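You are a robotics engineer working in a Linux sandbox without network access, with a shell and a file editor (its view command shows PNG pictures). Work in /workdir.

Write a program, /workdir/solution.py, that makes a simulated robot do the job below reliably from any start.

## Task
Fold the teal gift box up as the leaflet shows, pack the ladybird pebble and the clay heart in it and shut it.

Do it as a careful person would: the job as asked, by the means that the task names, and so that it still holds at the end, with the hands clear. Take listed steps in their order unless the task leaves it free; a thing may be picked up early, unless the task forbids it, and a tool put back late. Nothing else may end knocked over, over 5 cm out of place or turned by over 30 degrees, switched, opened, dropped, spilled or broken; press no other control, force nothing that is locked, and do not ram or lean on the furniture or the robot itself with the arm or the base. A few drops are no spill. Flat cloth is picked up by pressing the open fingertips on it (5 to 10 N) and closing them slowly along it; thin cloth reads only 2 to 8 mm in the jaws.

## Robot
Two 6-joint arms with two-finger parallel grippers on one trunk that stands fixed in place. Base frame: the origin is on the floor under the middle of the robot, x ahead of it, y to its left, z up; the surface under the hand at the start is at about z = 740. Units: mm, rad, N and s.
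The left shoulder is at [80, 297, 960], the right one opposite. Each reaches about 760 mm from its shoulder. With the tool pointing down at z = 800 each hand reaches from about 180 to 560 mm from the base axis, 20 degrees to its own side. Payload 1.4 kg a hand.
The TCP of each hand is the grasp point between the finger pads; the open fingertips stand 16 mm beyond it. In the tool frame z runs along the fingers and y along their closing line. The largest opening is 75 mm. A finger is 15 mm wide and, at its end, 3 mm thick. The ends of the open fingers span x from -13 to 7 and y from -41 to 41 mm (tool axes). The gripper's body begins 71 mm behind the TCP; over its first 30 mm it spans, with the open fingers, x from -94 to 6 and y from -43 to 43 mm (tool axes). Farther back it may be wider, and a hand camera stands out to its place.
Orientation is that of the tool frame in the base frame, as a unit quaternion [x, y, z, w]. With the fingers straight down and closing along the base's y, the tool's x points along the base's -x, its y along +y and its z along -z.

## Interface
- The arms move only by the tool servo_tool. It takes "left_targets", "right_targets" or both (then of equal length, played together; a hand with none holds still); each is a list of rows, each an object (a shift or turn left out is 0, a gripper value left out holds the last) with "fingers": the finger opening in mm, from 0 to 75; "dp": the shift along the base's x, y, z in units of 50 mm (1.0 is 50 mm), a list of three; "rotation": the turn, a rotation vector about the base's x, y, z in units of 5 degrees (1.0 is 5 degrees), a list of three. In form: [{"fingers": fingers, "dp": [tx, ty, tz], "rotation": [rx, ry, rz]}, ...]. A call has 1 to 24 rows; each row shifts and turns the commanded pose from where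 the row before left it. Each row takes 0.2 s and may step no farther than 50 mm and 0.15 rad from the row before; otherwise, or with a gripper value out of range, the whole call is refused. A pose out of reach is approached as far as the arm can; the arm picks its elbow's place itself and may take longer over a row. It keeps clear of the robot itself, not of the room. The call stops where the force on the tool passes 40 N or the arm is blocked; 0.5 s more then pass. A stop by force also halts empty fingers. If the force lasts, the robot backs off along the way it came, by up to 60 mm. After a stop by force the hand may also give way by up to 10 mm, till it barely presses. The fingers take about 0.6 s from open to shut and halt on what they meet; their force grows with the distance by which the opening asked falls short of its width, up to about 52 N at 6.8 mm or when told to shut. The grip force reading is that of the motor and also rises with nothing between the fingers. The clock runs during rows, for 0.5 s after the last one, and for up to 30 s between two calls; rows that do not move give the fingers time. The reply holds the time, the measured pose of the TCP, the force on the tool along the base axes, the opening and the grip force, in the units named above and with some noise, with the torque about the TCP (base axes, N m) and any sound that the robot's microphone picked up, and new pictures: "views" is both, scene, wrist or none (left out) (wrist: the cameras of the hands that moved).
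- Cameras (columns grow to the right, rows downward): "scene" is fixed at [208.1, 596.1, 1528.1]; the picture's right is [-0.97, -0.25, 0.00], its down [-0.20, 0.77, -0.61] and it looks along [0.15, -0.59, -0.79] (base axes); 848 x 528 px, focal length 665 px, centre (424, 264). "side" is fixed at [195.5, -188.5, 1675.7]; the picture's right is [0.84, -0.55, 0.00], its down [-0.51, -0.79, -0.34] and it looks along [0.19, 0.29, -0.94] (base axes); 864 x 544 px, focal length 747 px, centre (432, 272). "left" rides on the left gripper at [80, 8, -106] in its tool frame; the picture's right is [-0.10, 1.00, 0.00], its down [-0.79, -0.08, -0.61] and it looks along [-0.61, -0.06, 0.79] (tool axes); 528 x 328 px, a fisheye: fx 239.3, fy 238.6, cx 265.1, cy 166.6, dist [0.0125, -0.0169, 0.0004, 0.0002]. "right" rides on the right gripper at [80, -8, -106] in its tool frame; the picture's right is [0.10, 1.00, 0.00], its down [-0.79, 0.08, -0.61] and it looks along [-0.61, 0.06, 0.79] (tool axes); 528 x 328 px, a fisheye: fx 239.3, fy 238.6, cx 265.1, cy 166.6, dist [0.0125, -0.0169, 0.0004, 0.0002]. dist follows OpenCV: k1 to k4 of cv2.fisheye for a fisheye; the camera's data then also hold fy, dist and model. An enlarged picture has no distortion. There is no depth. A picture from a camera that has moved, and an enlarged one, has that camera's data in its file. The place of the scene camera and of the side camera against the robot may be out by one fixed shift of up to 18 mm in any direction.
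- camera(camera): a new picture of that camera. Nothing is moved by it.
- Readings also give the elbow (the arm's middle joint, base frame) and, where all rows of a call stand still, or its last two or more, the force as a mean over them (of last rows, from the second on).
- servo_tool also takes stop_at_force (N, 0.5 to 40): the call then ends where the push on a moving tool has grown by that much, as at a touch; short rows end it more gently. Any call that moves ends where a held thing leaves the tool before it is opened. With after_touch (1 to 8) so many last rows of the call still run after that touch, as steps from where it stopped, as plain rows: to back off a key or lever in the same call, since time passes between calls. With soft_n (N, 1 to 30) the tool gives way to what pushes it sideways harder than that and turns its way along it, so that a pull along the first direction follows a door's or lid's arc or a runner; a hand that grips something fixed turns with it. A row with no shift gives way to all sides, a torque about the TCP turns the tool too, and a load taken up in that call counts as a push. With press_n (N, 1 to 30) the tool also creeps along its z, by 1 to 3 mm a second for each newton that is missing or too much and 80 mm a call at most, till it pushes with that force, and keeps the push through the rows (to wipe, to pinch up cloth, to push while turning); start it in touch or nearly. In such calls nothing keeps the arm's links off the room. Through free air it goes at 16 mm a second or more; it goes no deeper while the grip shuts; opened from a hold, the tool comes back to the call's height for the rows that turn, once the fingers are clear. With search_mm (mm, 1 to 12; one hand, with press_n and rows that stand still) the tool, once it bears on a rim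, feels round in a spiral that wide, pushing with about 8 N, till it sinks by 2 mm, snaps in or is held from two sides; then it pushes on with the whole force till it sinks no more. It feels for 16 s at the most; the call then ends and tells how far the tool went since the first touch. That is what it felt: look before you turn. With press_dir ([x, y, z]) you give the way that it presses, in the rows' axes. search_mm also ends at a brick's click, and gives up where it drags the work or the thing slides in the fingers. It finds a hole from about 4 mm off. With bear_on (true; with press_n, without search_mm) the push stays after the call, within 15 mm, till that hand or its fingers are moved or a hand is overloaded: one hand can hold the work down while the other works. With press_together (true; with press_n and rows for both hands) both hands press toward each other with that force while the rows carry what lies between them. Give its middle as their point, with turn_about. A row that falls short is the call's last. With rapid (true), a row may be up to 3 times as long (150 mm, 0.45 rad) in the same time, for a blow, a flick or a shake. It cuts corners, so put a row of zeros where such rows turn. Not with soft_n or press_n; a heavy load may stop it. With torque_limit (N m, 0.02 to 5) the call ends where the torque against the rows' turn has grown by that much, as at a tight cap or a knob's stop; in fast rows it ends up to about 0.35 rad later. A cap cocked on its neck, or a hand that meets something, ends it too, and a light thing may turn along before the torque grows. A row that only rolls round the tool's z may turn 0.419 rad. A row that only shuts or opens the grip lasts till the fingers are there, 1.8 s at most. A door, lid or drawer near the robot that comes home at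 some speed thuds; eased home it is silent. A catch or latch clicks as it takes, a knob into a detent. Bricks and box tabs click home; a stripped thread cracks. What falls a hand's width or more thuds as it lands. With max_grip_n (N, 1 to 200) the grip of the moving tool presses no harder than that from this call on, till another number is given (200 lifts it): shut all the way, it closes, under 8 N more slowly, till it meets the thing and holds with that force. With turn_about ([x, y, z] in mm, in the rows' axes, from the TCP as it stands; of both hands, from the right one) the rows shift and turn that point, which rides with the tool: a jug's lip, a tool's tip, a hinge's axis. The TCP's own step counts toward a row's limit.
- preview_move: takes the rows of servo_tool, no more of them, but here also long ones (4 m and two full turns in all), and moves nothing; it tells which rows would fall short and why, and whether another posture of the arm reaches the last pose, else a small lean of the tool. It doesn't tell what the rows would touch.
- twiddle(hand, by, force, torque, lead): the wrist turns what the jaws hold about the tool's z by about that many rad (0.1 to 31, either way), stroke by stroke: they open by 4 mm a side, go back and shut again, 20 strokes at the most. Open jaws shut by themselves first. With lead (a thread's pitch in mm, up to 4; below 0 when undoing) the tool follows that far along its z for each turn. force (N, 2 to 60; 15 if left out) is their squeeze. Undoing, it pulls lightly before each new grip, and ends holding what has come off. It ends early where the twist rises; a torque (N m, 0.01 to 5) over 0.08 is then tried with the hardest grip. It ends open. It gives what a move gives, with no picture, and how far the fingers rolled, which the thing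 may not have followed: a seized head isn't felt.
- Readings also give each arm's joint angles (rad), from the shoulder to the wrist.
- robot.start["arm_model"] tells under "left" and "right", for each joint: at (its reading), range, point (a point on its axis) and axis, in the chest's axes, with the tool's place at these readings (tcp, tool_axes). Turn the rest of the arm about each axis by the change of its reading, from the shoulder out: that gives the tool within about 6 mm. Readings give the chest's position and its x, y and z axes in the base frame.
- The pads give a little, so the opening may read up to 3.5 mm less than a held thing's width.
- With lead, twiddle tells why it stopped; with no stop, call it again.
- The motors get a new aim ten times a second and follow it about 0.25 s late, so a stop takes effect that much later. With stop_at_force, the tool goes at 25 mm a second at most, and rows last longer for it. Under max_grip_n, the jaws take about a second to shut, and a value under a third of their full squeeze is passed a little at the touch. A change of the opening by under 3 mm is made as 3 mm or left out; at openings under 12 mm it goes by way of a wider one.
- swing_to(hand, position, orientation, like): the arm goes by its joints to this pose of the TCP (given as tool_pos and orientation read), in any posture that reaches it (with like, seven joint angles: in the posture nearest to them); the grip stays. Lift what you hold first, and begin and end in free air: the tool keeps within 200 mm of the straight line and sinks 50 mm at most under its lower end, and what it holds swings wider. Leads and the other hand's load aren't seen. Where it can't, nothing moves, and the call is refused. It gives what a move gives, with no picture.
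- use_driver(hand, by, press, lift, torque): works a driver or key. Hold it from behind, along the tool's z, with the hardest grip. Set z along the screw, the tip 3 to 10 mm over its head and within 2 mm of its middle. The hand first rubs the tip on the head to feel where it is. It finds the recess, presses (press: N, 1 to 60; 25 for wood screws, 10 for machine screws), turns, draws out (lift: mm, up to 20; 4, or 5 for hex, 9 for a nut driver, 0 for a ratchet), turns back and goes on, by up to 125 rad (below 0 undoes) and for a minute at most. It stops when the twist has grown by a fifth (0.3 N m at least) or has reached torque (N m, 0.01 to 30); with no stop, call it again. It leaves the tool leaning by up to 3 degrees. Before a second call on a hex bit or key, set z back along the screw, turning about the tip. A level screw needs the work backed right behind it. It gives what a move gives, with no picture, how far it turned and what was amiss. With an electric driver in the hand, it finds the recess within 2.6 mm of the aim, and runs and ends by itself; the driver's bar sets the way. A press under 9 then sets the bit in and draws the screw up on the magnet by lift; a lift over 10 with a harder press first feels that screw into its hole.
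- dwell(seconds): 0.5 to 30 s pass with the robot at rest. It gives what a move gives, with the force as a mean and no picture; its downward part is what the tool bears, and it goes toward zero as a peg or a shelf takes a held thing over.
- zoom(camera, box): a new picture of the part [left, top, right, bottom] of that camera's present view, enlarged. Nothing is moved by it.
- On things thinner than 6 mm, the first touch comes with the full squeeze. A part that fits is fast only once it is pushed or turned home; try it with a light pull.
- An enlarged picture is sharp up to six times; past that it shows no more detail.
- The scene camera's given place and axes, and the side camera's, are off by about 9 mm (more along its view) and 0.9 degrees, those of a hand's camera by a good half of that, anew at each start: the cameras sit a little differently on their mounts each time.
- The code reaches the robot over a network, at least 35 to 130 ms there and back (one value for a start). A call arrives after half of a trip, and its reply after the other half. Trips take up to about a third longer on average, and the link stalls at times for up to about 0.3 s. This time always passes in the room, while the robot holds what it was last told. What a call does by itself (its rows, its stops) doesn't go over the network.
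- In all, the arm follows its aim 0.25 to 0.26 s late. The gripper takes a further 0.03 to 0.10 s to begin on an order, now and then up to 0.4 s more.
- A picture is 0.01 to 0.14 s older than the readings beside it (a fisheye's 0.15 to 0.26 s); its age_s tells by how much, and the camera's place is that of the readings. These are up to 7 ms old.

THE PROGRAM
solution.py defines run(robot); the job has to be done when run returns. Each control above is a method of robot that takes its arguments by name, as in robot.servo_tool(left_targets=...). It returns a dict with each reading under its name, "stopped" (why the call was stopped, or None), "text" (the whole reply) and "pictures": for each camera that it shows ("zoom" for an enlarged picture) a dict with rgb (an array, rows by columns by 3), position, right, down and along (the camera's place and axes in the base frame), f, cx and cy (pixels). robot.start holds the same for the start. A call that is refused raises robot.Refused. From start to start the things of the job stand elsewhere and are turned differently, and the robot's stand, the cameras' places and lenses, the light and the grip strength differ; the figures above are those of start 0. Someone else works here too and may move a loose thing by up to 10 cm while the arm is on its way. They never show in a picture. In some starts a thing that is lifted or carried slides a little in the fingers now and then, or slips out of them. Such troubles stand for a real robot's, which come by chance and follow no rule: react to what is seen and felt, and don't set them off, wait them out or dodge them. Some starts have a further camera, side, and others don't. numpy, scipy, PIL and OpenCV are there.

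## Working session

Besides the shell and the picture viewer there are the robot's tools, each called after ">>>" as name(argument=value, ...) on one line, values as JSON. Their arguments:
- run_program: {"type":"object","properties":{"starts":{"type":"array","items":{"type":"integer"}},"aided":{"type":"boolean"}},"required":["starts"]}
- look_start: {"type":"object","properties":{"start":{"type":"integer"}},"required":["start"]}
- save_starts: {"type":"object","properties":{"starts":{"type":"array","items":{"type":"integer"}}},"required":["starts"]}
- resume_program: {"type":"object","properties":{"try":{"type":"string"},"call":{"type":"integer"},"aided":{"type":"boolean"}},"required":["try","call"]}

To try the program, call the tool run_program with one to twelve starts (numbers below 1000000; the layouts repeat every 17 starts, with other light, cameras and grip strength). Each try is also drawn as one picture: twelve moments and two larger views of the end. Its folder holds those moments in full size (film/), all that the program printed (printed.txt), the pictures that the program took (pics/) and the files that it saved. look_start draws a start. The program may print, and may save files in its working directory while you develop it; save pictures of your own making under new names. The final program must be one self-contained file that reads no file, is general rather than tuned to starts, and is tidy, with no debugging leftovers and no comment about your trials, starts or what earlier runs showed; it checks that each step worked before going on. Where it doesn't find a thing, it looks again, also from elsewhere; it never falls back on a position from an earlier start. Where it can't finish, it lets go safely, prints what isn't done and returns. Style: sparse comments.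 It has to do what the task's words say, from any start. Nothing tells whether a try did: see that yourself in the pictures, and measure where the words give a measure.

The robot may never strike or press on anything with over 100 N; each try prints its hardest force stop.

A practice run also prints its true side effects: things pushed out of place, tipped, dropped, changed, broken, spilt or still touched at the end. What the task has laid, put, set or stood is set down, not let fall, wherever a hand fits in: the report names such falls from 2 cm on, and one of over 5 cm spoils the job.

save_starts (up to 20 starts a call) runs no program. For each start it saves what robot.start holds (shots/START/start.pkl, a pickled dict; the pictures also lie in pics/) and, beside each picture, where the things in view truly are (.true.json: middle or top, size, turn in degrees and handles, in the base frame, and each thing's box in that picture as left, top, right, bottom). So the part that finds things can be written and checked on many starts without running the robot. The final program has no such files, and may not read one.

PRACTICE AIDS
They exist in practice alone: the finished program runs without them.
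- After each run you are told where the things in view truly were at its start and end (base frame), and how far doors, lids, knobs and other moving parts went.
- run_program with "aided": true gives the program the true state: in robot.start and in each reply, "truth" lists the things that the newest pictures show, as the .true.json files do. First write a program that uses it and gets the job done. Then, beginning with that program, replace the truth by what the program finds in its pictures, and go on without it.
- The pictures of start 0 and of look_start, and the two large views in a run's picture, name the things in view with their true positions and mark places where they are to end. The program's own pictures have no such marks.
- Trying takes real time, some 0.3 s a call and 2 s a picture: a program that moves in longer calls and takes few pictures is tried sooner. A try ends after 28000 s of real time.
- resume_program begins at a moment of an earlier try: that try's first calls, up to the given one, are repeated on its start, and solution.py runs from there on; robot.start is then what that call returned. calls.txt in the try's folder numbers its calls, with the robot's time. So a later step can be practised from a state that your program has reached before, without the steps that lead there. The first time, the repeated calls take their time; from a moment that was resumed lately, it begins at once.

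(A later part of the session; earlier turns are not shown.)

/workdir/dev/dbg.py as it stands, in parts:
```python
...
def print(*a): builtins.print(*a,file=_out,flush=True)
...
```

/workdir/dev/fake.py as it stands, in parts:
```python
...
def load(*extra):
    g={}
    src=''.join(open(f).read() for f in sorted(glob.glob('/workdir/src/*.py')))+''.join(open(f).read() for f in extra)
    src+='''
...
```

```bash
cd /workdir && python3 sm.py 106 'BAD|rouble|TROUBLE|FAIL|>>|pebble|heart|MARK|lock_side|stand_walls' 60 | cut -c1-175
```

```text
== runs/106_start19
MARK survey 82 t=112 cpu=15
86 ladybird pebble [387 145 69] 751 0 err [-0.4 1. ] -178
100 ladybird pebble [ 521 248 -212] 751 0 err [1. 1.1] -178
104 clay heart [ 447 -342 -121] 748 0 err [-0.6 -1.2] 1
117 clay heart [ 503 -294 -194] 748 0 err [-1.2 -2.5] 2
MARK parked 123 t=194 cpu=18
MARK prepare 135 t=217 cpu=19
MARK back 172 t=288 cpu=21
MARK station 196 t=334 cpu=23
MARK flaps 232 t=385 cpu=24
MARK raise_walls 262 t=450 cpu=26
284 turn_ear [419 -0.4 -89] front=67 feR=99 | feR=18 BAD
291 turn_ears [418 -0.4 -89] feR=99 iR=20 | feR=18 BAD
303 turn_ear [418 -0.4 -89] beL=98 feR=96 | feR=21 BAD
314 turn_ear [418 -0.4 -89] front=65 feL=100 feR=96 iR=20 | feR=21 BAD
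321 turn_ears [418 -0.4 -89] feR=95 iR=20 | feR=22 BAD
MARK turn_ears 321 t=577 cpu=33
332 stand_walls [418 -0.4 -89] feR=95 | feR=22 BAD
339 stand_walls [418 -0.4 -89] front=90 back=91 feL=104 wL=-3 iL=20 feR=95 | beL=4 wL=3 feR=22 BAD
 >> 351 heard: click
366 lock_side [421 -0.1 -88] iL=20 | wR=3
MARK lockright 366 t=669 cpu=38
375 lock_side [420 2.4 -88] back=91 iL=20 | err [2.1 0. 0.3] lid=3 wR=3
 >> 384 left hand out of reach, approached as far as the arm can: row 1 (row 1: the arm would meet the other arm; short by 6.0 mm and 0.017 rad)
 >> 391 left hand out of reach, approached as far as the arm can: row 5 (row 5: the arm would meet the other arm; short by 14 mm and 0.035 rad)
 >> 392 heard: click
408 lock_side [424 -2.2 -90] | err [ 2. -0.1 0. ]
MARK lockleft 408 t=738 cpu=41
MARK lock_sides 408 t=738 cpu=41
412 ladybird pebble [ 521 248 -212] 751 0 err [1.2 1.7] -178
428 ladybird pebble 1004
432 clay heart [ 503 -294 -194] 748 0 err [-0.7 -2.4] -4
448 clay heart 1380
MARK pack_items 454 t=815 cpu=44
MARK fold_lid 539 t=969 cpu=50
566 shut_lid [ 345 -153 -174] tilt 39 lid=4 tuck=101 | err [ 76 152 83] lid=-6 tuck=-47 sh 0.06 FAIL BAD
trouble: the box isn't to be made out
574 recover [ 345 -153 -174] tilt 39 lid=4 tuck=101 | err [ 76 152 83] lid=-6 tuck=-47 sh 0.02 FAIL BAD
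582 shut_lid [ 345 -154 -174] tilt 39 lid=4 tuck=101 | err [ 76 153 83] lid=-6 tuck=-47 sh 0.01 FAIL BAD
trouble: the box isn't to be made out
592 recover [ 344 -154 -174] tilt 39 lid=4 tuck=101 | err [ 77 153 83] lid=-6 tuck=-46 sh 0.06 FAIL BAD
600 shut_lid [ 344 -154 -173] tilt 39 lid=4 tuck=101 | err [ 77 153 82] lid=-6 tuck=-46 sh 0.01 FAIL BAD
trouble: the box isn't to be made out
610 recover [ 344 -154 -173] tilt 38 lid=4 tuck=101 | err [ 77 153 82] lid=-6 tuck=-46 sh 0.04 FAIL BAD
618 shut_lid [ 344 -155 -173] tilt 38 lid=4 tuck=100 | err [ 77 154 82] lid=-6 tuck=-46 sh 0.02 FAIL BAD
trouble: the box isn't to be made out
628 recover [ 344 -155 -173] tilt 38 lid=4 tuck=100 | err [ 77 154 82] lid=-6 tuck=-46 sh 0.04 FAIL BAD
TROUBLE the box isn't to be made out
== runs/106_start23
MARK survey 82 t=109 cpu=16
86 ladybird pebble [ 574 178 -207] 751 0 err [-1.8 2.1] -171
99 ladybird pebble [ 518 250 -217] 751 0 err [-0.3 2. ] -173
103 clay heart [ 493 -357 -198] 748 0 err [-1.3 -1. ] 0
MARK parked 109 t=160 cpu=18
MARK prepare 133 t=206 cpu=20
MARK back 170 t=278 cpu=22
MARK station 182 t=300 cpu=23
MARK flaps 218 t=354 cpu=25
MARK raise_walls 249 t=423 cpu=27
MARK turn_ears 308 t=548 cpu=34
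319 stand_walls [413 -1.1 -87] iR=20 | feR=7
326 stand_walls [413 -1. -87] front=93 back=85 feL=101 iL=20 | feR=7
 >> 344 heard: click
359 lock_side [415 0.1 -85] iL=20
MARK lockright 359 t=653 cpu=39
368 lock_side [415 1.9 -85] iL=20
 >> 378 heard: click
393 lock_side [419 0.2 -86] | err [ 2.1 0.3 -0.1] tR=4
MARK lockleft 393 t=714 cpu=43
MARK lock_sides 393 t=714 cpu=43
397 ladybird pebble [ 518 250 -217] 751 0 err [-0.1 1.8] -173
413 ladybird pebble 760
417 clay heart [ 493 -357 -198] 748 0 err [-1.4 -1. ] 0
433 clay heart 1332
MARK pack_items 439 t=790 cpu=45
MARK fold_lid 538 t=974 cpu=54
565 shut_lid [ 342 -154 -174] tilt 40 lid=8 tuck=98 | err [ 77 156 87] lid=-8 tuck=-46 tR=6 iR=-5 sh 0.09 FAIL BAD
trouble: the box isn't to be made out
573 recover [ 342 -154 -174] tilt 40 lid=8 tuck=98 | err [ 77 156 87] lid=-8 tuck=-46 tR=6 iR=-5 sh 0.01 FAIL BAD
581 shut_lid [ 342 -155 -174] tilt 39 lid=8 tuck=98 | err [ 77 157 87] lid=-8 tuck=-45 tR=6 iR=-5 sh 0.03 FAIL BAD
trouble: the box isn't to be made out
591 recover [ 342 -155 -174] tilt 39 lid=8 tuck=97 | err [ 77 157 87] lid=-8 tuck=-45 tR=6 iR=-5 sh 0.03 FAIL BAD
599 shut_lid [ 342 -155 -174] tilt 39 lid=8 tuck=97 tR=85 | err [ 77 157 87] lid=-8 tuck=-45 tR=6 iR=-5 sh 0.03 FAIL BAD
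trouble: the box isn't to be made out
609 recover [ 341 -155 -174] tilt 39 lid=8 tuck=97 tR=85 | err [ 78 157 87] lid=-8 tuck=-45 tR=6 iR=-5 sh 0.07 FAIL BAD
617 shut_lid [ 341 -156 -174] tilt 39 lid=8 tuck=97 tR=85 | err [ 78 158 87] lid=-8 tuck=-45 tR=6 iR=-5 sh 0.04 FAIL BAD
trouble: the box isn't to be made out
627 recover [ 341 -156 -174] tilt 39 lid=8 tuck=97 tR=85 | err [ 78 158 87] lid=-8 tuck=-45 tR=6 iR=-5 sh 0.07 FAIL BAD
TROUBLE the box isn't to be made out
== runs/106_start26
MARK survey 82 t=108 cpu=16
86 ladybird pebble [ 476 262 -184] 751 0 err [-1. 2.] 178
trouble: the ladybird pebble wasn't caught
102 ladybird pebble [ 476 263 -183] 751 0 err [-1.1 1.6] 177
115 ladybird pebble [ 512 298 -207] 751 0 err [0.1 1.3] 177
119 clay heart [ 477 -305 -17] 748 0 err [-1.5 -0.4] -1
132 clay heart [ 537 -292 -10] 748 0 err [-1.4 -0.5] -2
MARK parked 138 t=200 cpu=21
MARK prepare 186 t=292 cpu=25
MARK back 223 t=362 cpu=27
MARK station 235 t=384 cpu=28
MARK flaps 271 t=436 cpu=29
MARK raise_walls 301 t=502 cpu=31
MARK turn_ears 360 t=626 cpu=38
371 stand_walls [423 1.6 -89] iL=20 | feR=6
378 stand_walls [423 1.6 -89] front=92 back=86 iL=20 | feR=6
 >> 402 heard: click
416 lock_side [425 2.1 -88] beL=97 iL=20
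MARK lockright 416 t=741 cpu=43
425 lock_side [425 3. -88] | err [2. 0.6 0. ]
 >> 433 heard: click
448 lock_side [428 0.8 -89] tL=84 iL=95 | tL=7 iL=-6
MARK lockleft 448 t=797 cpu=46
MARK lock_sides 448 t=797 cpu=47
452 ladybird pebble [ 512 298 -207] 751 0 err [0.7 1.2] 177
468 ladybird pebble 816
472 clay heart [ 537 -292 -10] 748 0 err [-1. -1.1] 4
488 clay heart 1276
MARK pack_items 494 t=872 cpu=49
565 fold_lid [428 -0.9 -89 ] tL=83 iL=96 | tL=9 iL=-7 BAD
573 hold_tray [428 0.6 -88] tuck=60 tL=83 iL=96 | tuck=-4 tL=9 iL=-7 BAD
593 fold_lid [428 0.3 -89 ] wL=93 tL=83 iL=96 | tL=9 iL=-7 BAD
MARK fold_lid 593 t=1053 cpu=57
620 shut_lid [ 341 -160 -180] tilt 37 lid=6 tuck=106 | err [ 87 161 91] lid=-7 tuck=-48 sh 0.03 FAIL BAD
trouble: the box isn't to be made out
628 recover [ 340 -160 -180] tilt 37 lid=6 tuck=105 | err [ 88 161 91] lid=-7 tuck=-48 sh 0.03 FAIL BAD
636 shut_lid [ 340 -161 -180] tilt 37 lid=6 tuck=105 | err [ 88 162 91] lid=-7 tuck=-48 sh 0.06 FAIL BAD
trouble: the box isn't to be made out
646 recover [ 340 -161 -179] tilt 37 lid=6 tuck=105 | err [ 88 162 90] lid=-7 tuck=-48 sh 0.09 FAIL BAD
654 shut_lid [ 339 -161 -179] tilt 37 lid=6 tuck=105 | err [ 89 162 90] lid=-7 tuck=-47 sh 0.06 FAIL BAD
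trouble: the box isn't to be made out
664 recover [ 339 -162 -179] tilt 37 lid=6 tuck=105 | err [ 89 163 90] lid=-7 tuck=-47 sh 0.09 FAIL BAD
672 shut_lid [ 339 -162 -179] tilt 37 lid=6 tuck=105 | err [ 89 163 90] lid=-7 tuck=-47 sh 0.06 FAIL BAD
trouble: the box isn't to be made out
682 recover [ 339 -162 -179] tilt 37 lid=6 tuck=105 | err [ 89 163 90] lid=-7 tuck=-47 sh 0.07 FAIL BAD
TROUBLE the box isn't to be made out
== runs/106_start29
MARK survey 82 t=106 cpu=17
86 ladybird pebble [ 447 216 -190] 751 0 err [-0.6 1.9] -176
99 ladybird pebble [ 511 297 -214] 751 0 err [0.5 2.4] -176
103 clay heart [ 435 -257 -10] 748 0 err [0.4 0.8] -2
116 clay heart [ 514 -291 -9.5] 748 0 err [-0.4 0.2] -3
MARK parked 122 t=177 cpu=20
MARK prepare 134 t=200 cpu=21
MARK back 171 t=271 cpu=24
MARK station 183 t=293 cpu=25
MARK flaps 219 t=344 cpu=26
MARK raise_walls 249 t=409 cpu=28
MARK turn_ears 308 t=532 cpu=34
319 stand_walls [419 -0.2 -89] | feR=7
326 stand_walls [420 -0.2 -89] front=91 back=87 feL=103 beL=95 iL=20 | err [ 2.2 1.4 -0.2] feR=7
 >> 334 stopped in row 11 (right hand): the force on the tool passed its limit at 53 N
 >> 343 stopped in row 20 (right hand): the force on the tool passed its limit at 40 N
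 >> 359 heard: click
370 lock_side [422 7.4 -89] iL=20 tR=82 iR=98 | feL=10 tR=9 iR=-9 BAD
MARK lockright 370 t=658 cpu=40
379 lock_side [422 9.1 -89] tR=81 iR=99 | feL=10 tR=9 iR=-10 BAD
 >> 388 heard: click
403 lock_side [425 8.2 -89] tR=80 iR=99 | err [ 2.1 0.2 -0. ] tR=11 iR=-10 BAD
MARK lockleft 403 t=715 cpu=44
MARK lock_sides 403 t=715 cpu=44
407 ladybird pebble [ 511 297 -214] 751 0 err [0.5 2.7] -176
421 packed [424 8.4 -89] tR=80 iR=99 | tR=11 iR=-10 BAD
423 ladybird pebble 860
427 clay heart [ 514 -291 -9.5] 748 0 err [ 0.2 -0.5] -3
441 packed [424 8.5 -89] tR=80 | err [2.3 0.9 0.5] tR=11 BAD
443 clay heart 868
449 pack_items [424 8.4 -89] tR=80 iR=99 | tR=11 iR=-10 BAD
MARK pack_items 449 t=791 cpu=46
457 hold_tray [424 8.8 -89] tR=80 iR=99 | err [ 2. 0. -0.2] tR=11 iR=-10 BAD
472 turn_tuck [424 8.9 -89] back=91 tuck=45 iR=99 | err [ 2.8 0.6 -0.2] iR=-10 BAD
486 turn_tuck [424 8.9 -89] tuck=62 iR=99 | err [ 2.7 0.7 -0.1] tuck=-4 iR=-10 BAD
497 turn_wing [425 8.9 -89] tuck=60 iR=99 | err [ 2.5 0.8 -0.3] tuck=-3 iR=-10 BAD
506 fold_lid [425 8.8 -89] tR=80 iR=99 | tR=11 iR=-10 BAD
514 hold_tray [425 9.6 -89] tuck=60 tR=80 iR=101 | err [2.3 1. 0.2] tuck=-3 tR=11 iR=-12 BAD
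525 turn_wing [425 9.5 -89] tuck=60 tR=80 iR=101 | err [2.8 0.7 0.2] tuck=-4 tR=11 iR=-12 BAD
534 fold_lid [425 9.5 -89] tR=78 iR=101 | tR=13 iR=-12 BAD
MARK fold_lid 534 t=940 cpu=52
540 shut_lid [425 9.5 -89] tuck=60 iR=101 | tuck=-4 iR=-12 BAD
561 shut_lid [ 343 -159 -178] tilt 37 lid=3 tuck=102 tR=78 iR=101 | err [ 82 169 88] lid=-4 tuck=-46 tR=13 iR=-12 sh 0.05 FAIL BAD
trouble: the box isn't to be made out
569 recover [ 343 -159 -177] tilt 36 lid=3 tuck=102 tR=78 iR=101 | err [ 82 169 87] lid=-4 tuck=-45 tR=13 iR=-12 sh 0.06 FAIL BAD
577 shut_lid [ 343 -159 -177] tilt 36 lid=3 tuck=102 tR=78 iR=101 | err [ 82 169 87] lid=-4 tuck=-45 tR=13 iR=-12 sh 0.06 FAIL BAD
trouble: the box isn't to be made out
587 recover [ 343 -160 -177] tilt 36 lid=3 tuck=101 tR=78 iR=101 | err [ 82 170 87] lid=-4 tuck=-45 tR=13 iR=-12 sh 0.05 FAIL BAD
595 shut_lid [ 342 -160 -177] tilt 36 lid=3 tuck=101 tR=78 iR=101 | err [ 83 170 87] lid=-4 tuck=-45 tR=13 iR=-12 sh 0.07 FAIL BAD
trouble: the box isn't to be made out
605 recover [ 342 -160 -177] tilt 36 lid=3 tuck=101 tR=78 iR=101 | err [ 83 170 87] lid=-4 tuck=-45 tR=13 iR=-12 sh 0.03 FAIL BAD
613 shut_lid [ 342 -161 -177] tilt 36 lid=3 tuck=101 tR=78 iR=101 | err [ 83 171 87] lid=-4 tuck=-45 tR=13 iR=-12 sh 0.03 FAIL BAD
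trouble: the box isn't to be made out
623 recover [ 342 -161 -177] tilt 36 lid=3 tuck=101 tR=78 iR=101 | err [ 83 171 87] lid=-4 tuck=-45 tR=13 iR=-12 sh 0.03 FAIL BAD
TROUBLE the box isn't to be made out
== runs/106_start30
MARK survey 82 t=113 cpu=15
86 ladybird pebble [ 546 275 -237] 751 0 err [-2.6 1.7] 177
90 clay heart [ 542 -360 -79] 748 0 err [ 0.5 -1.1] 1
MARK parked 96 t=143 cpu=16
MARK prepare 156 t=264 cpu=21
MARK back 193 t=336 cpu=23
MARK station 205 t=359 cpu=24
MARK flaps 241 t=413 cpu=25
MARK raise_walls 271 t=480 cpu=27
MARK turn_ears 330 t=608 cpu=34
341 stand_walls [422 -0.9 -90] feR=95
348 stand_walls [421 -1. -90] front=87 back=88 feL=105 iL=20 feR=95 | err [2.2 1.1 0. ] feL=-4
 >> 359 heard: click
373 lock_side [422 0.1 -89] iL=20 | tR=4
MARK lockright 373 t=695 cpu=39
382 lock_side [422 0.9 -89] iL=20 | err [2.4 0. 0.2] tR=4 iR=-4
 >> 393 heard: click
409 lock_side [425 -0.5 -90] | err [ 2.5 -0.3 -0.1] tR=5 iR=-5
MARK lockleft 409 t=762 cpu=42
MARK lock_sides 409 t=762 cpu=42
413 ladybird pebble [ 546 275 -237] 751 0 err [-2.5 2.1] 177
430 ladybird pebble 872
434 clay heart [ 542 -360 -79] 748 0 err [ 0.6 -0.8] 1
450 clay heart 1304
MARK pack_items 456 t=842 cpu=44
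MARK fold_lid 527 t=966 cpu=49
554 shut_lid [ 341 -159 -180] tilt 37 lid=6 tuck=104 tR=84 iR=95 | err [ 85 160 88] lid=-7 tuck=-48 tR=7 iR=-6 sh 0.02 FAIL BAD
trouble: the box isn't to be made out
562 recover [ 341 -159 -179] tilt 37 lid=6 tuck=104 tR=84 iR=95 | err [ 85 160 87] lid=-7 tuck=-48 tR=7 iR=-6 sh 0.05 FAIL BAD
570 shut_lid [ 340 -160 -179] tilt 37 lid=6 tuck=104 tR=84 iR=95 | err [ 86 161 87] lid=-7 tuck=-48 tR=7 iR=-6 sh 0.05 FAIL BAD
trouble: the box isn't to be made out
580 recover [ 340 -160 -179] tilt 37 lid=6 tuck=103 tR=84 iR=95 | err [ 86 161 87] lid=-8 tuck=-47 tR=7 iR=-6 sh 0.01 FAIL BAD
588 shut_lid [ 340 -161 -179] tilt 37 lid=6 tuck=103 tR=84 iR=95 | err [ 86 162 87] lid=-8 tuck=-47 tR=7 iR=-6 sh 0.05 FAIL BAD
trouble: the box isn't to be made out
598 recover [ 340 -161 -179] tilt 37 lid=6 tuck=103 tR=84 iR=95 | err [ 86 162 87] lid=-8 tuck=-47 tR=7 iR=-6 sh 0.01 FAIL BAD
606 shut_lid [ 339 -161 -178] tilt 37 lid=6 tuck=103 tR=84 iR=95 | err [ 87 162 86] lid=-8 tuck=-47 tR=7 iR=-6 sh 0.05 FAIL BAD
trouble: the box isn't to be made out
616 recover [ 339 -162 -178] tilt 37 lid=6 tuck=103 tR=84 iR=95 | err [ 87 163 86] lid=-8 tuck=-47 tR=7 iR=-6 sh 0.02 FAIL BAD
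TROUBLE the box isn't to be made out
== runs/106_start31
MARK survey 82 t=107 cpu=15
86 ladybird pebble [ 584 259 -159] 751 0 err [1.3 1. ] -3
99 ladybird pebble [ 505 300 -206] 751 0 err [6.6 1.7] 176
103 clay heart [ 465 -266 63] 748 0 err [-0.8 -0.4] 2
116 clay heart [ 515 -302 -12] 748 0 err [8.2 1.5] 0
MARK parked 122 t=179 cpu=18
MARK prepare 134 t=202 cpu=19
MARK back 171 t=271 cpu=22
MARK station 183 t=292 cpu=23
MARK flaps 219 t=344 cpu=24
MARK raise_walls 250 t=413 cpu=26
MARK turn_ears 310 t=538 cpu=33
321 stand_walls [412 5. -90] iL=20 | feR=4
328 stand_walls [412 4.7 -90] front=92 back=84 feL=103 iL=20 | feR=4
 >> 348 heard: click
362 lock_side [414 5.8 -90 ] iL=20 | feR=5 beR=5
MARK lockright 362 t=648 cpu=38
371 lock_side [413 8. -89] iL=20 | feR=5 beR=5
 >> 380 heard: click
396 lock_side [416 5.3 -90] | feR=5 beR=5
MARK lockleft 396 t=708 cpu=42
MARK lock_sides 396 t=708 cpu=42
400 ladybird pebble [ 505 300 -206] 751 0 err [2. 0.2] 176
416 ladybird pebble 1092
420 clay heart [ 515 -302 -12] 748 0 err [-0.6 -1. ] 0
436 clay heart 944
MARK pack_items 442 t=784 cpu=44
MARK fold_lid 527 t=936 cpu=51
554 shut_lid [ 345 -153 -175] tilt 41 lid=8 tuck=104 | err [ 70 160 83] lid=-9 tuck=-49 feR=5 beR=4 sh 0.05 FAIL BAD
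trouble: the box isn't to be made out
562 recover [ 345 -153 -175] tilt 41 lid=8 tuck=104 | err [ 70 160 83] lid=-9 tuck=-49 feR=5 beR=4 sh 0.02 FAIL BAD
570 shut_lid [ 345 -153 -175] tilt 41 lid=8 tuck=104 | err [ 70 160 83] lid=-9 tuck=-48 feR=5 beR=4 sh 0.04 FAIL BAD
trouble: the box isn't to be made out
580 recover [ 345 -154 -175] tilt 40 lid=9 tuck=103 | err [ 70 161 83] lid=-9 tuck=-48 feR=5 beR=4 sh 0.03 FAIL BAD
588 shut_lid [ 345 -154 -175] tilt 40 lid=9 tuck=103 | err [ 70 161 83] lid=-9 tuck=-48 feR=5 beR=4 sh 0.04 FAIL BAD
trouble: the box isn't to be made out
598 recover [ 345 -155 -174] tilt 40 lid=9 tuck=103 | err [ 70 162 82] lid=-9 tuck=-48 feR=5 beR=4 sh 0.03 FAIL BAD
606 shut_lid [ 345 -155 -174] tilt 40 lid=9 tuck=103 | err [ 70 162 82] lid=-9 tuck=-48 feR=5 beR=4 sh 0.04 FAIL BAD
trouble: the box isn't to be made out
616 recover [ 345 -155 -174] tilt 40 lid=9 tuck=103 | err [ 70 162 82] lid=-9 tuck=-48 feR=5 beR=4 sh 0.02 FAIL BAD
TROUBLE the box isn't to be made out
== runs/106_start32
MARK survey 82 t=110 cpu=15
86 ladybird pebble [373 262 -69 ] 751 0 err [-0. 1.9] -3
99 ladybird pebble [507 296 -26 ] 751 0 err [1.7 1.7] -4
103 clay heart [ 429 -316 -147 ] 748 0 err [-1.5 -1. ] 3
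116 clay heart [ 506 -293 -193 ] 748 0 err [-2.2 -2.4] 1
MARK parked 122 t=185 cpu=19
MARK prepare 134 t=208 cpu=20
MARK back 171 t=281 cpu=22
MARK station 195 t=325 cpu=24
MARK flaps 231 t=375 cpu=25
MARK raise_walls 261 t=441 cpu=27
MARK turn_ears 320 t=567 cpu=34
331 stand_walls [416 3.3 -88] | feR=7
338 stand_walls [415 3.3 -88] front=93 back=82 feL=104 iL=19 | feR=7
345 stand_walls [415 3.3 -88] iL=19 | feR=6
352 stand_walls [416 3.1 -88] front=74 back=93 beL=100 wL=-8 iL=19 | back=-2 lid=3 wL=8 feR=6 BAD
359 stand_walls [416 3.3 -88] iL=19 | feR=6
366 stand_walls [416 3.2 -88] front=93 back=83 feL=103 iL=19 | feR=5
trouble: the long walls don't stand
381 stand_walls [416 3.3 -88]
388 stand_walls [416 3.2 -88] front=92 back=83 beL=96 iL=19
395 stand_walls [416 3.3 -88] iL=19
402 stand_walls [416 3.2 -88] front=80 back=93 wL=-6 iL=19 | back=-2 lid=3 wL=7
409 stand_walls [416 3.3 -88] iL=19 iR=20
416 stand_walls [416 3.2 -88] front=93 back=83 feL=104 iL=19
trouble: the long walls don't stand
431 stand_walls [416 3.3 -88]
438 stand_walls [416 3.2 -88] front=93 back=83 feL=104 iL=19
445 stand_walls [416 3.3 -88] iL=19
452 stand_walls [416 3.2 -88] front=78 back=93 wL=-7 iL=19 | wL=7
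459 stand_walls [416 3.3 -88] feL=100 iL=19
466 stand_walls [416 3.2 -88] front=93 back=82 iL=19
trouble: the long walls don't stand
481 stand_walls [416 3. -88]
488 stand_walls [416 3.2 -88] front=92 back=82 feL=103
495 stand_walls [416 3.3 -88]
502 stand_walls [416 3.3 -89 ] front=78 back=93 wL=-7 | wL=7
509 stand_walls [416 3. -89 ] iL=19
516 stand_walls [416 3.3 -89 ] front=93 back=83 feL=104 beL=96 iL=19
trouble: the long walls don't stand
TROUBLE the long walls don't stand
```

```bash
cd /workdir && python3 - <<'E'
import pickle
L=pickle.load(open('runs/106_start29/log.pkl','rb'))
for e in L[::-1]:
    if e['n']<=535 and e['r'].get('truth') and len(e['r']['truth'])>10:
        for t in e['r']['truth']: print({k:v for k,v in t.items() if k not in('box',)})
        break
E
grep -n -E 'latch|roll|click|stopped' runs/106_start29/out.txt | cut -c1-200 | head -40
```

```text
{'name': 'teal gift box', 'centre': [422.0, 13.0, 741.0], 'size': [166.0, 98.0, 3.0], 'yaw': -89.0, 'tilt': 0, 'foot_top_z': [740.0, 743.0]}
{'name': 'ladybird pebble', 'centre': [424.0, 39.0, 754.0], 'size': [48.0, 38.0, 22.0], 'yaw': 177.0, 'tilt': 0, 'foot_top_z': [743.0, 765.0]}
{'name': 'teal gift box inside', 'top': [426.0, 13.0, 743.0], 'size': [122.0, 71.0], 'yaw': -89.0}
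{'name': 'clay heart', 'centre': [423.0, -17.0, 751.0], 'size': [48.0, 40.0, 17.0], 'yaw': -41.0, 'tilt': 0, 'foot_top_z': [743.0, 760.0]}
{'name': 'teal gift box left wall top', 'centre': [421.0, 93.0, 802.0], 'moves': 'turns', 'axis': [1.0, 0.02, 0.0], 'pivot': [421.0, 97.0, 802.0], 'now': 90.9, 'shut_open': [90.0, 0.0]}
{'name': 'teal gift box left lid wing', 'centre': [449.0, 84.0, 850.0], 'handles': [[427.0, 82.0, 860.0]], 'moves': 'turns', 'axis': [0.02, 0.0, 1.0], 'pivot': [471.0, 86.0, 848.0], 'now': 94.1, 'shut_open': [90.0, 0.0]}
{'name': 'teal gift box left outer wall', 'centre': [421.0, 96.0, 772.0], 'moves': 'turns', 'axis': [1.0, 0.02, 0.0], 'pivot': [421.0, 96.0, 741.0], 'now': 89.5, 'shut_open': [90.0, 0.0]}
{'name': 'teal gift box left inner wall', 'centre': [421.0, 89.0, 773.0], 'handles': [[421.0, 89.0, 750.0]], 'moves': 'turns', 'axis': [1.0, 0.02, 0.0], 'pivot': [421.0, 90.0, 802.0], 'now': 88.4, 'shut_open': [90.0, 0.0]}
{'name': 'teal gift box left front ear', 'centre': [394.0, 93.0, 770.0], 'handles': [[409.0, 93.0, 766.0]], 'moves': 'turns', 'axis': [-0.01, 0.0, -1.0], 'pivot': [372.0, 92.0, 773.0], 'now': 89.5, 'shut_open': [90.0, 0.0]}
{'name': 'teal gift box left back ear', 'centre': [449.0, 93.0, 771.0], 'handles': [[433.0, 93.0, 767.0]], 'moves': 'turns', 'axis': [0.0, 0.0, 1.0], 'pivot': [470.0, 94.0, 773.0], 'now': 89.4, 'shut_open': [90.0, 0.0]}
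{'name': 'teal gift box lid', 'centre': [472.0, 14.0, 850.0], 'moves': 'turns', 'axis': [0.02, -1.0, 0.0], 'pivot': [471.0, 14.0, 802.0], 'now': -0.7, 'shut_open': [90.0, 0.0]}
{'name': 'teal gift box front wall', 'centre': [373.0, 12.0, 772.0], 'moves': 'turns', 'axis': [-0.02, 1.0, 0.0], 'pivot': [373.0, 12.0, 741.0], 'now': 90.5, 'shut_open': [90.0, 0.0]}
{'name': 'teal gift box back wall', 'centre': [471.0, 14.0, 772.0], 'moves': 'turns', 'axis': [0.02, -1.0, 0.0], 'pivot': [471.0, 14.0, 741.0], 'now': 89.8, 'shut_open': [90.0, 0.0]}
{'name': 'teal gift box tuck flap', 'centre': [450.0, 13.0, 911.0], 'handles': [[433.0, 13.0, 921.0]], 'moves': 'turns', 'axis': [0.02, -1.0, 0.0], 'pivot': [473.0, 14.0, 897.0], 'now': 60.2, 'shut_open': [90.0, 0.0]}
{'name': 'teal gift box right lid wing', 'centre': [451.0, -56.0, 850.0], 'handles': [[429.0, -55.0, 860.0]], 'moves': 'turns', 'axis': [-0.02, 0.0, -1.0], 'pivot': [473.0, -58.0, 848.0], 'now': 95.7, 'shut_open': [90.0, 0.0]}
{'name': 'teal gift box right wall top', 'centre': [423.0, -67.0, 803.0], 'moves': 'turns', 'axis': [-1.0, -0.02, 0.0], 'pivot': [423.0, -71.0, 803.0], 'now': 78.3, 'shut_open': [90.0, 0.0]}
73:   # 329 roll R p [71.9 31.7 24.1] err [-2.1 -0.3  6.1] F [ 4.5 -5.7  5.2] o 27.7 g 1.6
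74:331   roll [417.0, 3.0, 741.0] -89.0 0 feL=103 feR=90 oR=90 tR=16 iR=138
75:  >> 332 stopped in row 6 (right hand): the held thing left the tool; the commanded pose is now the measured one
76:  >> 334 stopped in row 11 (right hand): the force on the tool passed its limit at 53 N (the readings are from after the stop); the commanded pose is now the measured one
77:   # 335 latch R p [78.2 35.5 15.3] err [4.5 3.5 2.3] F [-1.9  1.2  9.5] o 12.3 g 1.2
78:336   latch [422.0, 5.0, 741.0] -87.0 0 front=83 back=80 beL=97 feR=90 beR=90 oR=90 tR=61 iR=115
79:   # 338 latch R p [81.6 25.2  2. ] err [  1.6  -6.8 -11. ] F [ 3.2 -2.6 30.1] o 13.1 g 5.1
80:339   latch [422.0, 5.0, 741.0] -87.0 0 front=83 back=80 feL=102 beL=99 feR=91 oR=91 tR=69 iR=109
81:   # 341 latch R p [81.8 27.3  3.1] err [ 8.1 -4.7 -9.9] F [-1.3  2.  26.7] o 12.2 g 0.1
82:342   latch [422.0, 5.0, 741.0] -87.0 0 front=84 back=80 feL=104 beL=101 feR=89 beR=89 oR=90 tR=71 iR=108
83:  >> 343 stopped in row 20 (right hand): the force on the tool passed its limit at 40 N (the readings are from after the stop); the commanded pose is now the measured one
84:   # 344 latch R p [77.8 35.3 13.4] err [-2.2  3.3  0.4] F [ 3.2 -1.3 10.4] o 12.3 g 1.0
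85:345   latch [427.0, 6.0, 741.0] -89.0 0 back=80 feL=95 beL=97 feR=90 oR=90 tR=66 iR=112
86:   # 347 latch R p [80.9 29.1  2.7] err [  7.2  -2.9 -10.3] F [-3.4  1.1 30.3] o 12.9 g 0.1
87:348   latch [427.0, 6.0, 741.0] -89.0 0 back=80 feL=95 beL=97 feR=89 beR=89 oR=90 tR=70 iR=108
88:   # 350 latch R p [81.3 26.1  0.5] err [  1.3  -5.9 -12.5] F [ 6.1 -4.9 37.5] o 13.1 g 13.0
89:351   latch [427.0, 6.0, 741.0] -89.0 0 back=80 feL=95 beL=97 feR=90 oR=90 tR=70 iR=108
90:  >> 352 stopped in row 7 (right hand): the held thing left the tool; the commanded pose is now the measured one
91:   # 354 latch R p [80.8 30.   3.2] err [ 7.1 -2.  -9.8] F [-4.8  5.7 26.9] o 10.4 g 0.1
92:355   latch [428.0, 7.0, 741.0] -89.0 0 back=80 feL=90 beL=97 feR=89 beR=89 oR=90 tR=72 iR=107
93:   # 357 latch R p [80.4 27.   0.6] err [  0.4  -5.  -12.4] F [ 2.4  0.7 32.6] o 11.2 g 2.2
94:358   latch [428.0, 7.0, 741.0] -89.0 0 back=80 feL=89 feR=90 oR=90 tR=78 iR=102
95:  >> 359 heard: click
99:   # 382 roll L p [-70.2  32.1  24.6] err [3.8 0.1 6.6] F [-3.8 -5.4  5.3] o 28.1 g 1.3
100:384   roll [419.0, 12.0, 741.0] -89.0 0 feL=90 beL=90 oL=90 tL=15 iL=138 tR=81 iR=99
101:  >> 385 stopped in row 7 (left hand): the held thing left the tool; the commanded pose is now the measured one
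102:  >> 387 stopped in row 16 (left hand): the held thing left the tool; the commanded pose is now the measured one
103:  >> 388 heard: click
104:   # 388 latch L p [-81.8  33.2   9.5] err [-3.4  1.2 -3.5] F [ 2.1  1.6 21.6] o 11.8 g 0.6
105:389   latch [422.0, 11.0, 741.0] -90.0 0 back=89 feL=90 beL=90 oL=90 tL=87 iL=94 tR=81 iR=99
```

```bash
cd /workdir && for s in 19 23 26 30 31; do echo == $s; grep -E 'latch|roll|click|stopped' runs/106_start$s/out.txt | sed -e 's/  */ /g' | grep -v ' latch \[' | cut -c1-130; done; ls runs | tail -30
```

```text
== 19
 # 342 roll R p [72.6 31.3 23. ] err [-1.4 -0.7 5. ] F [ 4.3 -5.6 5. ] o 26.6 g 2.8
344 roll [422.0, -3.0, 741.0] -90.0 0 feL=104 beL=94 feR=90 beR=90 oR=90 tR=20 iR=136
 >> 345 stopped in row 3 (right hand): the held thing left the tool; the commanded pose is now the measured one
 >> 346 stopped in row 7 (right hand): the held thing left the tool; the commanded pose is now the measured one
 >> 348 stopped in row 24 (right hand): the held thing left the tool; the commanded pose is now the measured one
 # 349 latch R p [85.2 31.3 10.6] err [ 5.9 -0.7 -2.4] F [-1.5 1.4 23.7] o 11.2 g 1.9
 >> 351 heard: click
 # 352 latch R p [85.3 26.9 1.8] err [ -0.3 -5.1 -11.2] F [ 4.1 -1.2 26.2] o 13.4 g 12.5
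 >> 354 stopped in row 3 (right hand): the held thing left the tool; the commanded pose is now the measured one
 # 378 roll L p [-69.4 33.2 25.6] err [4.6 1.2 7.6] F [-3.7 -4.3 5.1] o 28.2 g 1.9
380 roll [425.0, -1.0, 741.0] -89.0 0 feL=90 beL=90 oL=90 tL=14 iL=139 feR=89
 >> 381 stopped in row 3 (left hand): the held thing left the tool; the commanded pose is now the measured one
 >> 382 stopped in row 6 (left hand): the held thing left the tool; the commanded pose is now the measured one
 >> 385 stopped in row 2 (left hand): the held thing left the tool; the commanded pose is now the measured one
 # 386 latch L p [-74. 37.7 16.4] err [4.1 5.7 3.4] F [4.4 3.2 6.3] o 11.8 g 0.1
 # 389 latch L p [-75.3 27.6 4.1] err [ 9.1 -4.4 -8.9] F [-1.9 -1.8 26.1] o 13.4 g 9.1
 >> 392 heard: click
 >> 392 stopped in row 2 (left hand): the held thing left the tool; the commanded pose is now the measured one
 # 393 latch L p [-73.2 37.8 14.4] err [4.9 5.8 1.4] F [4.4 2.7 3.2] o 11.5 g 0.0
== 23
 # 329 roll R p [70.4 37.8 25.5] err [-3.6 5.8 7.5] F [ 2.5 -2.1 3.5] o 27.8 g 1.1
331 roll [415.0, 0.0, 741.0] -87.0 0 feL=102 feR=90 oR=90 tR=16 iR=138
 >> 332 stopped in row 7 (right hand): the held thing left the tool; the commanded pose is now the measured one
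 >> 333 stopped in row 1 (right hand): the held thing left the tool; the commanded pose is now the measured one
 >> 335 stopped in row 18 (right hand): the held thing left the tool; the commanded pose is now the measured one
 # 336 latch R p [79.9 33.3 8.5] err [ 1.5 1.3 -4.5] F [-2.9 2.1 21.9] o 11.7 g 1.1
 # 339 latch R p [81.1 29.4 3.1] err [-3.6 -2.6 -9.9] F [ 2.3 -0.2 24.8] o 13.2 g 9.0
 >> 341 stopped in row 23 (right hand): the held thing left the tool; the commanded pose is now the measured one
 # 342 latch R p [78.4 32.3 7.3] err [ 0.1 0.3 -5.7] F [-2.5 2.8 24.4] o 11.6 g 0.4
 >> 344 heard: click
 # 345 latch R p [81.1 29.2 0.6] err [ -3.6 -2.8 -12.4] F [ 3.1 -0.1 27. ] o 13.5 g 10.2
 >> 347 stopped in row 4 (right hand): the held thing left the tool; the commanded pose is now the measured one
 # 371 roll L p [-69.6 33.4 24.8] err [4.4 1.4 6.8] F [-3.6 -4.1 3.8] o 26.5 g 2.0
373 roll [418.0, 2.0, 741.0] -86.0 0 feL=90 beL=90 oL=90 tL=18 iL=137 tR=88 iR=92
 >> 374 stopped in row 2 (left hand): the held thing left the tool; the commanded pose is now the measured one
 >> 375 stopped in row 8 (left hand): the held thing left the tool; the commanded pose is now the measured one
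 >> 377 stopped in row 13 (left hand): the held thing left the tool; the commanded pose is now the measured one
 >> 378 heard: click
 # 378 latch L p [-78.6 32.7 7.7] err [-0.3 0.7 -5.3] F [ 3.6 1.8 20.4] o 11.3 g 0.0
== 26
 # 381 roll R p [71.5 34.4 24.9] err [-2.5 2.4 6.9] F [ 5.6 -5.9 7.1] o 26.1 g 3.7
383 roll [419.0, 5.0, 741.0] -89.0 0 feR=90 oR=90 tR=19 iR=137
 >> 384 stopped in row 7 (right hand): the held thing left the tool; the commanded pose is now the measured one
 >> 385 stopped in row 2 (right hand): the held thing left the tool; the commanded pose is now the measured one
 # 388 latch R p [82.7 34.4 11. ] err [ 7.1 2.4 -2. ] F [-2.5 1.6 19.9] o 10.4 g 0.6
 # 391 latch R p [83.1 31.4 7.6] err [ 1.1 -0.6 -5.4] F [ 2.5 0.1 24.8] o 11.9 g 8.6
 # 394 latch R p [81.4 32.6 9.4] err [ 5.8 0.6 -3.6] F [-4. 4.3 21.3] o 10.4 g 1.6
 # 397 latch R p [83.9 30. 4.6] err [ 1.9 -2. -8.4] F [ 2.7 -0.4 24.1] o 11.9 g 8.0
 # 400 latch R p [81.7 32. 9. ] err [ 6.1 -0. -4. ] F [-5.4 6.7 21.8] o 10.4 g 0.8
 >> 402 heard: click
 # 403 latch R p [83.9 29.3 1.4] err [ 1.9 -2.7 -11.6] F [ 2.1 -0.1 25.3] o 11.3 g 6.3
 # 428 roll L p [-71.7 32.7 24.8] err [2.3 0.7 6.8] F [-4.6 -5.3 5.1] o 26.1 g 3.0
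430 roll [421.0, 6.0, 741.0] -89.0 0 feL=90 beL=90 oL=90 tL=18 iL=137 feR=90 beR=90 tR=92
 >> 432 stopped in row 14 (left hand): the held thing left the tool; the commanded pose is now the measured one
 >> 433 heard: click
 # 433 latch L p [-80.6 33.2 9.1] err [-2.1 1.2 -3.9] F [ 3.7 2. 19. ] o 11.3 g 0.0
== 30
 # 351 roll R p [72.7 31.8 24.1] err [-1.3 -0.2 6.1] F [ 3.7 -4.1 4.8] o 26.5 g 2.4
353 roll [417.0, -2.0, 741.0] -90.0 0 feL=106 feR=90 beR=90 oR=90 tR=19 iR=137
 >> 354 stopped in row 3 (right hand): the held thing left the tool; the commanded pose is now the measured one
 >> 356 stopped in row 18 (right hand): the held thing left the tool; the commanded pose is now the measured one
 # 357 latch R p [83.2 29. 9.7] err [ 4.2 -3. -3.3] F [-0.1 1.2 24.6] o 10.2 g 6.5
 >> 359 heard: click
 # 360 latch R p [82.9 28.8 4.4] err [-2.4 -3.2 -8.6] F [ 13.4 -10.4 26.4] o 11.8 g 47.9
 # 385 roll L p [-69.8 32.6 24.5] err [4.2 0.6 6.5] F [-2.5 -5.2 4.1] o 28.3 g 1.5
387 roll [418.0, -1.0, 741.0] -90.0 0 feL=90 beL=90 oL=90 tL=15 iL=139 tR=87 iR=93
 >> 388 stopped in row 7 (left hand): the held thing left the tool; the commanded pose is now the measured one
 # 391 latch L p [-82.4 32.7 11. ] err [-6.8 0.7 -2. ] F [ 4.4 2.7 19.4] o 10.4 g 0.1
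 >> 393 heard: click
 # 394 latch L p [-80.6 30.1 6.7] err [ 1.4 -1.9 -6.3] F [-4.9 -1.7 25.2] o 10.1 g 38.9
== 31
 # 331 roll R p [73. 36.7 25.9] err [-1. 4.7 7.9] F [ 2.5 -2.6 3.4] o 27.7 g 0.3
333 roll [425.0, 5.0, 741.0] -90.0 0 feL=104 feR=90 beR=90 oR=90 tR=25 iR=131
 >> 334 stopped in row 7 (right hand): the held thing left the tool; the commanded pose is now the measured one
 >> 336 stopped in row 13 (right hand): the held thing left the tool; the commanded pose is now the measured one
 # 337 latch R p [80.4 33.7 8.5] err [ 2.3 1.7 -4.5] F [-3.3 2.1 22.6] o 10.9 g 0.9
 # 340 latch R p [81.2 30.4 4.1] err [-3.2 -1.7 -8.9] F [ 2.2 0.1 26.8] o 13.7 g 16.8
 >> 342 stopped in row 18 (right hand): the held thing left the tool; the commanded pose is now the measured one
 # 343 latch R p [77.3 30.4 3.8] err [-0.8 -1.6 -9.2] F [-1.2 2.4 25.7] o 12.9 g 0.1
 # 346 latch R p [77.8 30.6 2.4] err [ -6.6 -1.4 -10.6] F [10.9 -4.3 31.6] o 10.9 g 42.7
 >> 348 heard: click
 # 349 latch R p [78.2 30.3 1.7] err [ 0.2 -1.7 -11.3] F [-2.9 3.8 26.2] o 12.5 g 0.5
 # 374 roll L p [-69.8 33.3 24.4] err [4.2 1.3 6.4] F [-3.4 -4.3 2.7] o 26.5 g 2.7
376 roll [427.0, 7.0, 741.0] -90.0 0 feL=90 beL=90 oL=90 tL=19 iL=137 feR=90 beR=89 tR=93 iR=87
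 >> 377 stopped in row 3 (left hand): the held thing left the tool; the commanded pose is now the measured one
 >> 378 stopped in row 7 (left hand): the held thing left the tool; the commanded pose is now the measured one
 >> 380 heard: click
 # 381 latch L p [-79.1 29.3 6.1] err [-0.5 -2.7 -6.9] F [ 3.2 2.6 17.1] o 12.1 g 0.0
097_start9
098_start0
098_start11
098_start4
098_start7
098_start9
099_start1
099_start11
099_start4
099_start7
099_start8
100_start1
101_start1
102_start1
103_start8
104_start8
105_start0
105_start10
105_start16
105_start3
105_start5
106_start19
106_start23
106_start26
106_start29
106_start30
106_start31
106_start32
107_start31
108_start31
```

```bash
cd /workdir && for s in 106_start19 106_start23 106_start26 106_start30 106_start31 105_start0 105_start3 105_start5 105_start10 105_start16; do echo == $s; grep -E ' latch \[|click|passed its|stand_walls.*back' runs/$s/out.txt | sed -e 's/  */ /g' -e 's/\[[^]]*\]//' -e 's/|.*//' -e 's/ [fb]e[LR]=\(89\|90\)//g'| cut -c1-110; done
```

```text
== 106_start19
339 stand_walls  front=90 back=91 feL=104 beL=93 wL=-3 iL=20 feR=95 
350 latch  -89.0 0 feL=105 beL=95 oR=90 tR=62 iR=118
 >> 351 heard: click
353 latch  -89.0 0 feL=105 beL=96 oL=2 oR=90 tR=94 iR=86
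387 latch  -91.0 0 oL=90 tL=58 iL=119
390 latch  -91.0 0 feL=91 beL=91 oL=90 tL=70 iL=109
 >> 392 heard: click
394 latch  -91.0 0 oL=90 tL=83 iL=96
== 106_start23
326 stand_walls  front=93 back=85 feL=101 iL=20 feR=92 
337 latch  -86.0 0 feL=104 beL=98 oR=90 tR=62 iR=116
340 latch  -86.0 0 feL=104 beL=99 oR=90 tR=70 iR=110
343 latch  -86.0 0 feL=104 beL=99 oR=90 tR=70 iR=110
 >> 344 heard: click
346 latch  -86.0 0 feL=104 beL=99 oR=90 tR=83 iR=98
 >> 378 heard: click
379 latch  -87.0 0 oL=90 tL=86 iL=93 tR=88 iR=92
== 106_start26
378 stand_walls  front=92 back=86 beL=94 iL=20 feR=93 
389 latch  -88.0 0 feL=102 oR=90 tR=66 iR=113
392 latch  -88.0 0 feL=102 oR=90 tR=70 iR=110
395 latch  -88.0 0 feL=102 beL=97 oR=90 tR=71 iR=108
398 latch  -88.0 0 feL=102 beL=98 oR=90 tR=71 iR=109
401 latch  -88.0 0 feL=102 beL=98 oR=90 tR=71 iR=108
 >> 402 heard: click
404 latch  -88.0 0 feL=103 beL=98 oR=90 tR=94 iR=86
 >> 433 heard: click
434 latch  -89.0 0 oL=90 tL=82 iL=97 tR=93
== 106_start30
348 stand_walls  front=87 back=88 feL=105 iL=20 feR=95 
358 latch  -90.0 0 feL=108 beL=104 oR=90 tR=65 iR=115
 >> 359 heard: click
361 latch  -90.0 0 feL=109 beL=105 oR=90 tR=87 iR=93
392 latch  -91.0 0 oL=90 tL=73 iL=107 tR=87 iR=93
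 >> 393 heard: click
395 latch  -91.0 0 back=89 oL=90 tL=94 iL=87 tR=87 iR=93
== 106_start31
328 stand_walls  front=92 back=84 feL=103 iL=20 feR=94 
338 latch  -89.0 0 feL=105 beL=101 oR=90 tR=62 iR=117
341 latch  -89.0 0 feL=106 beL=101 oR=90 tR=69 iR=111
344 latch  -89.0 0 feL=106 beL=102 oR=90 tR=70 iR=107
347 latch  -89.0 0 feL=107 beL=102 oR=90 tR=70 iR=110
 >> 348 heard: click
350 latch  -89.0 0 back=85 feL=107 beL=102 oR=90 tR=94 iR=87
 >> 380 heard: click
382 latch  -90.0 0 oL=90 tL=88 iL=91 tR=93 iR=87
== 105_start0
 >> 352 heard: click
353 latch  -87.0 0 beL=97 oR=90 tR=93 iR=87
383 latch  -88.0 0 oL=90 tL=74 iL=106
 >> 384 heard: click
386 latch  -88.0 0 oL=90 tL=94 iL=86
== 105_start3
371 latch  -91.0 0 wL=-2 oR=90 tR=67 iR=112
 >> 372 heard: click
374 latch  -91.0 0 beL=96 oR=90 tR=94 iR=86
407 latch  -93.0 0 oL=90 tL=70 iL=108
 >> 409 heard: click
410 latch  -93.0 0 oL=90 tL=89 iL=92
== 105_start5
329 latch  -89.0 0 feL=105 beL=100 oR=90 tR=61 iR=118
332 latch  -89.0 0 feL=105 beL=101 oR=90 tR=74 iR=106
 >> 333 heard: click
336 latch  -88.0 0 feL=106 beL=102 oR=90 tR=94 iR=87
 >> 366 heard: click
367 latch  -89.0 0 oL=90 tL=93 iL=87
== 105_start10
476 latch  -88.0 0 feL=105 beL=103 wL=-4 oR=90 tR=70 iR=109
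 >> 477 heard: click
479 latch  -88.0 0 feL=105 beL=103 wL=-4 oR=90 tR=88 iR=93
 >> 509 stopped in row 18 (left hand): the force on the tool passed its limit at 44 N (the readings are from a
511 latch  -90.0 0 oL=90 tL=62 iL=115 tR=92
514 latch  -90.0 0 feL=91 beL=91 oL=90 tL=69 iL=109 tR=92
 >> 515 heard: click
517 latch  -90.0 0 front=89 oL=89 tL=93 iL=86 tR=92
== 105_start16
 >> 397 heard: click
399 latch  -90.0 0 feL=102 oR=90 tR=83 iR=96
430 latch  -91.0 0 oL=90 tL=70 iL=108
433 latch  -91.0 0 feL=91 beL=91 oL=90 tL=70 iL=109
 >> 435 heard: click
436 latch  -92.0 0 oL=90 tL=92 iL=87
```

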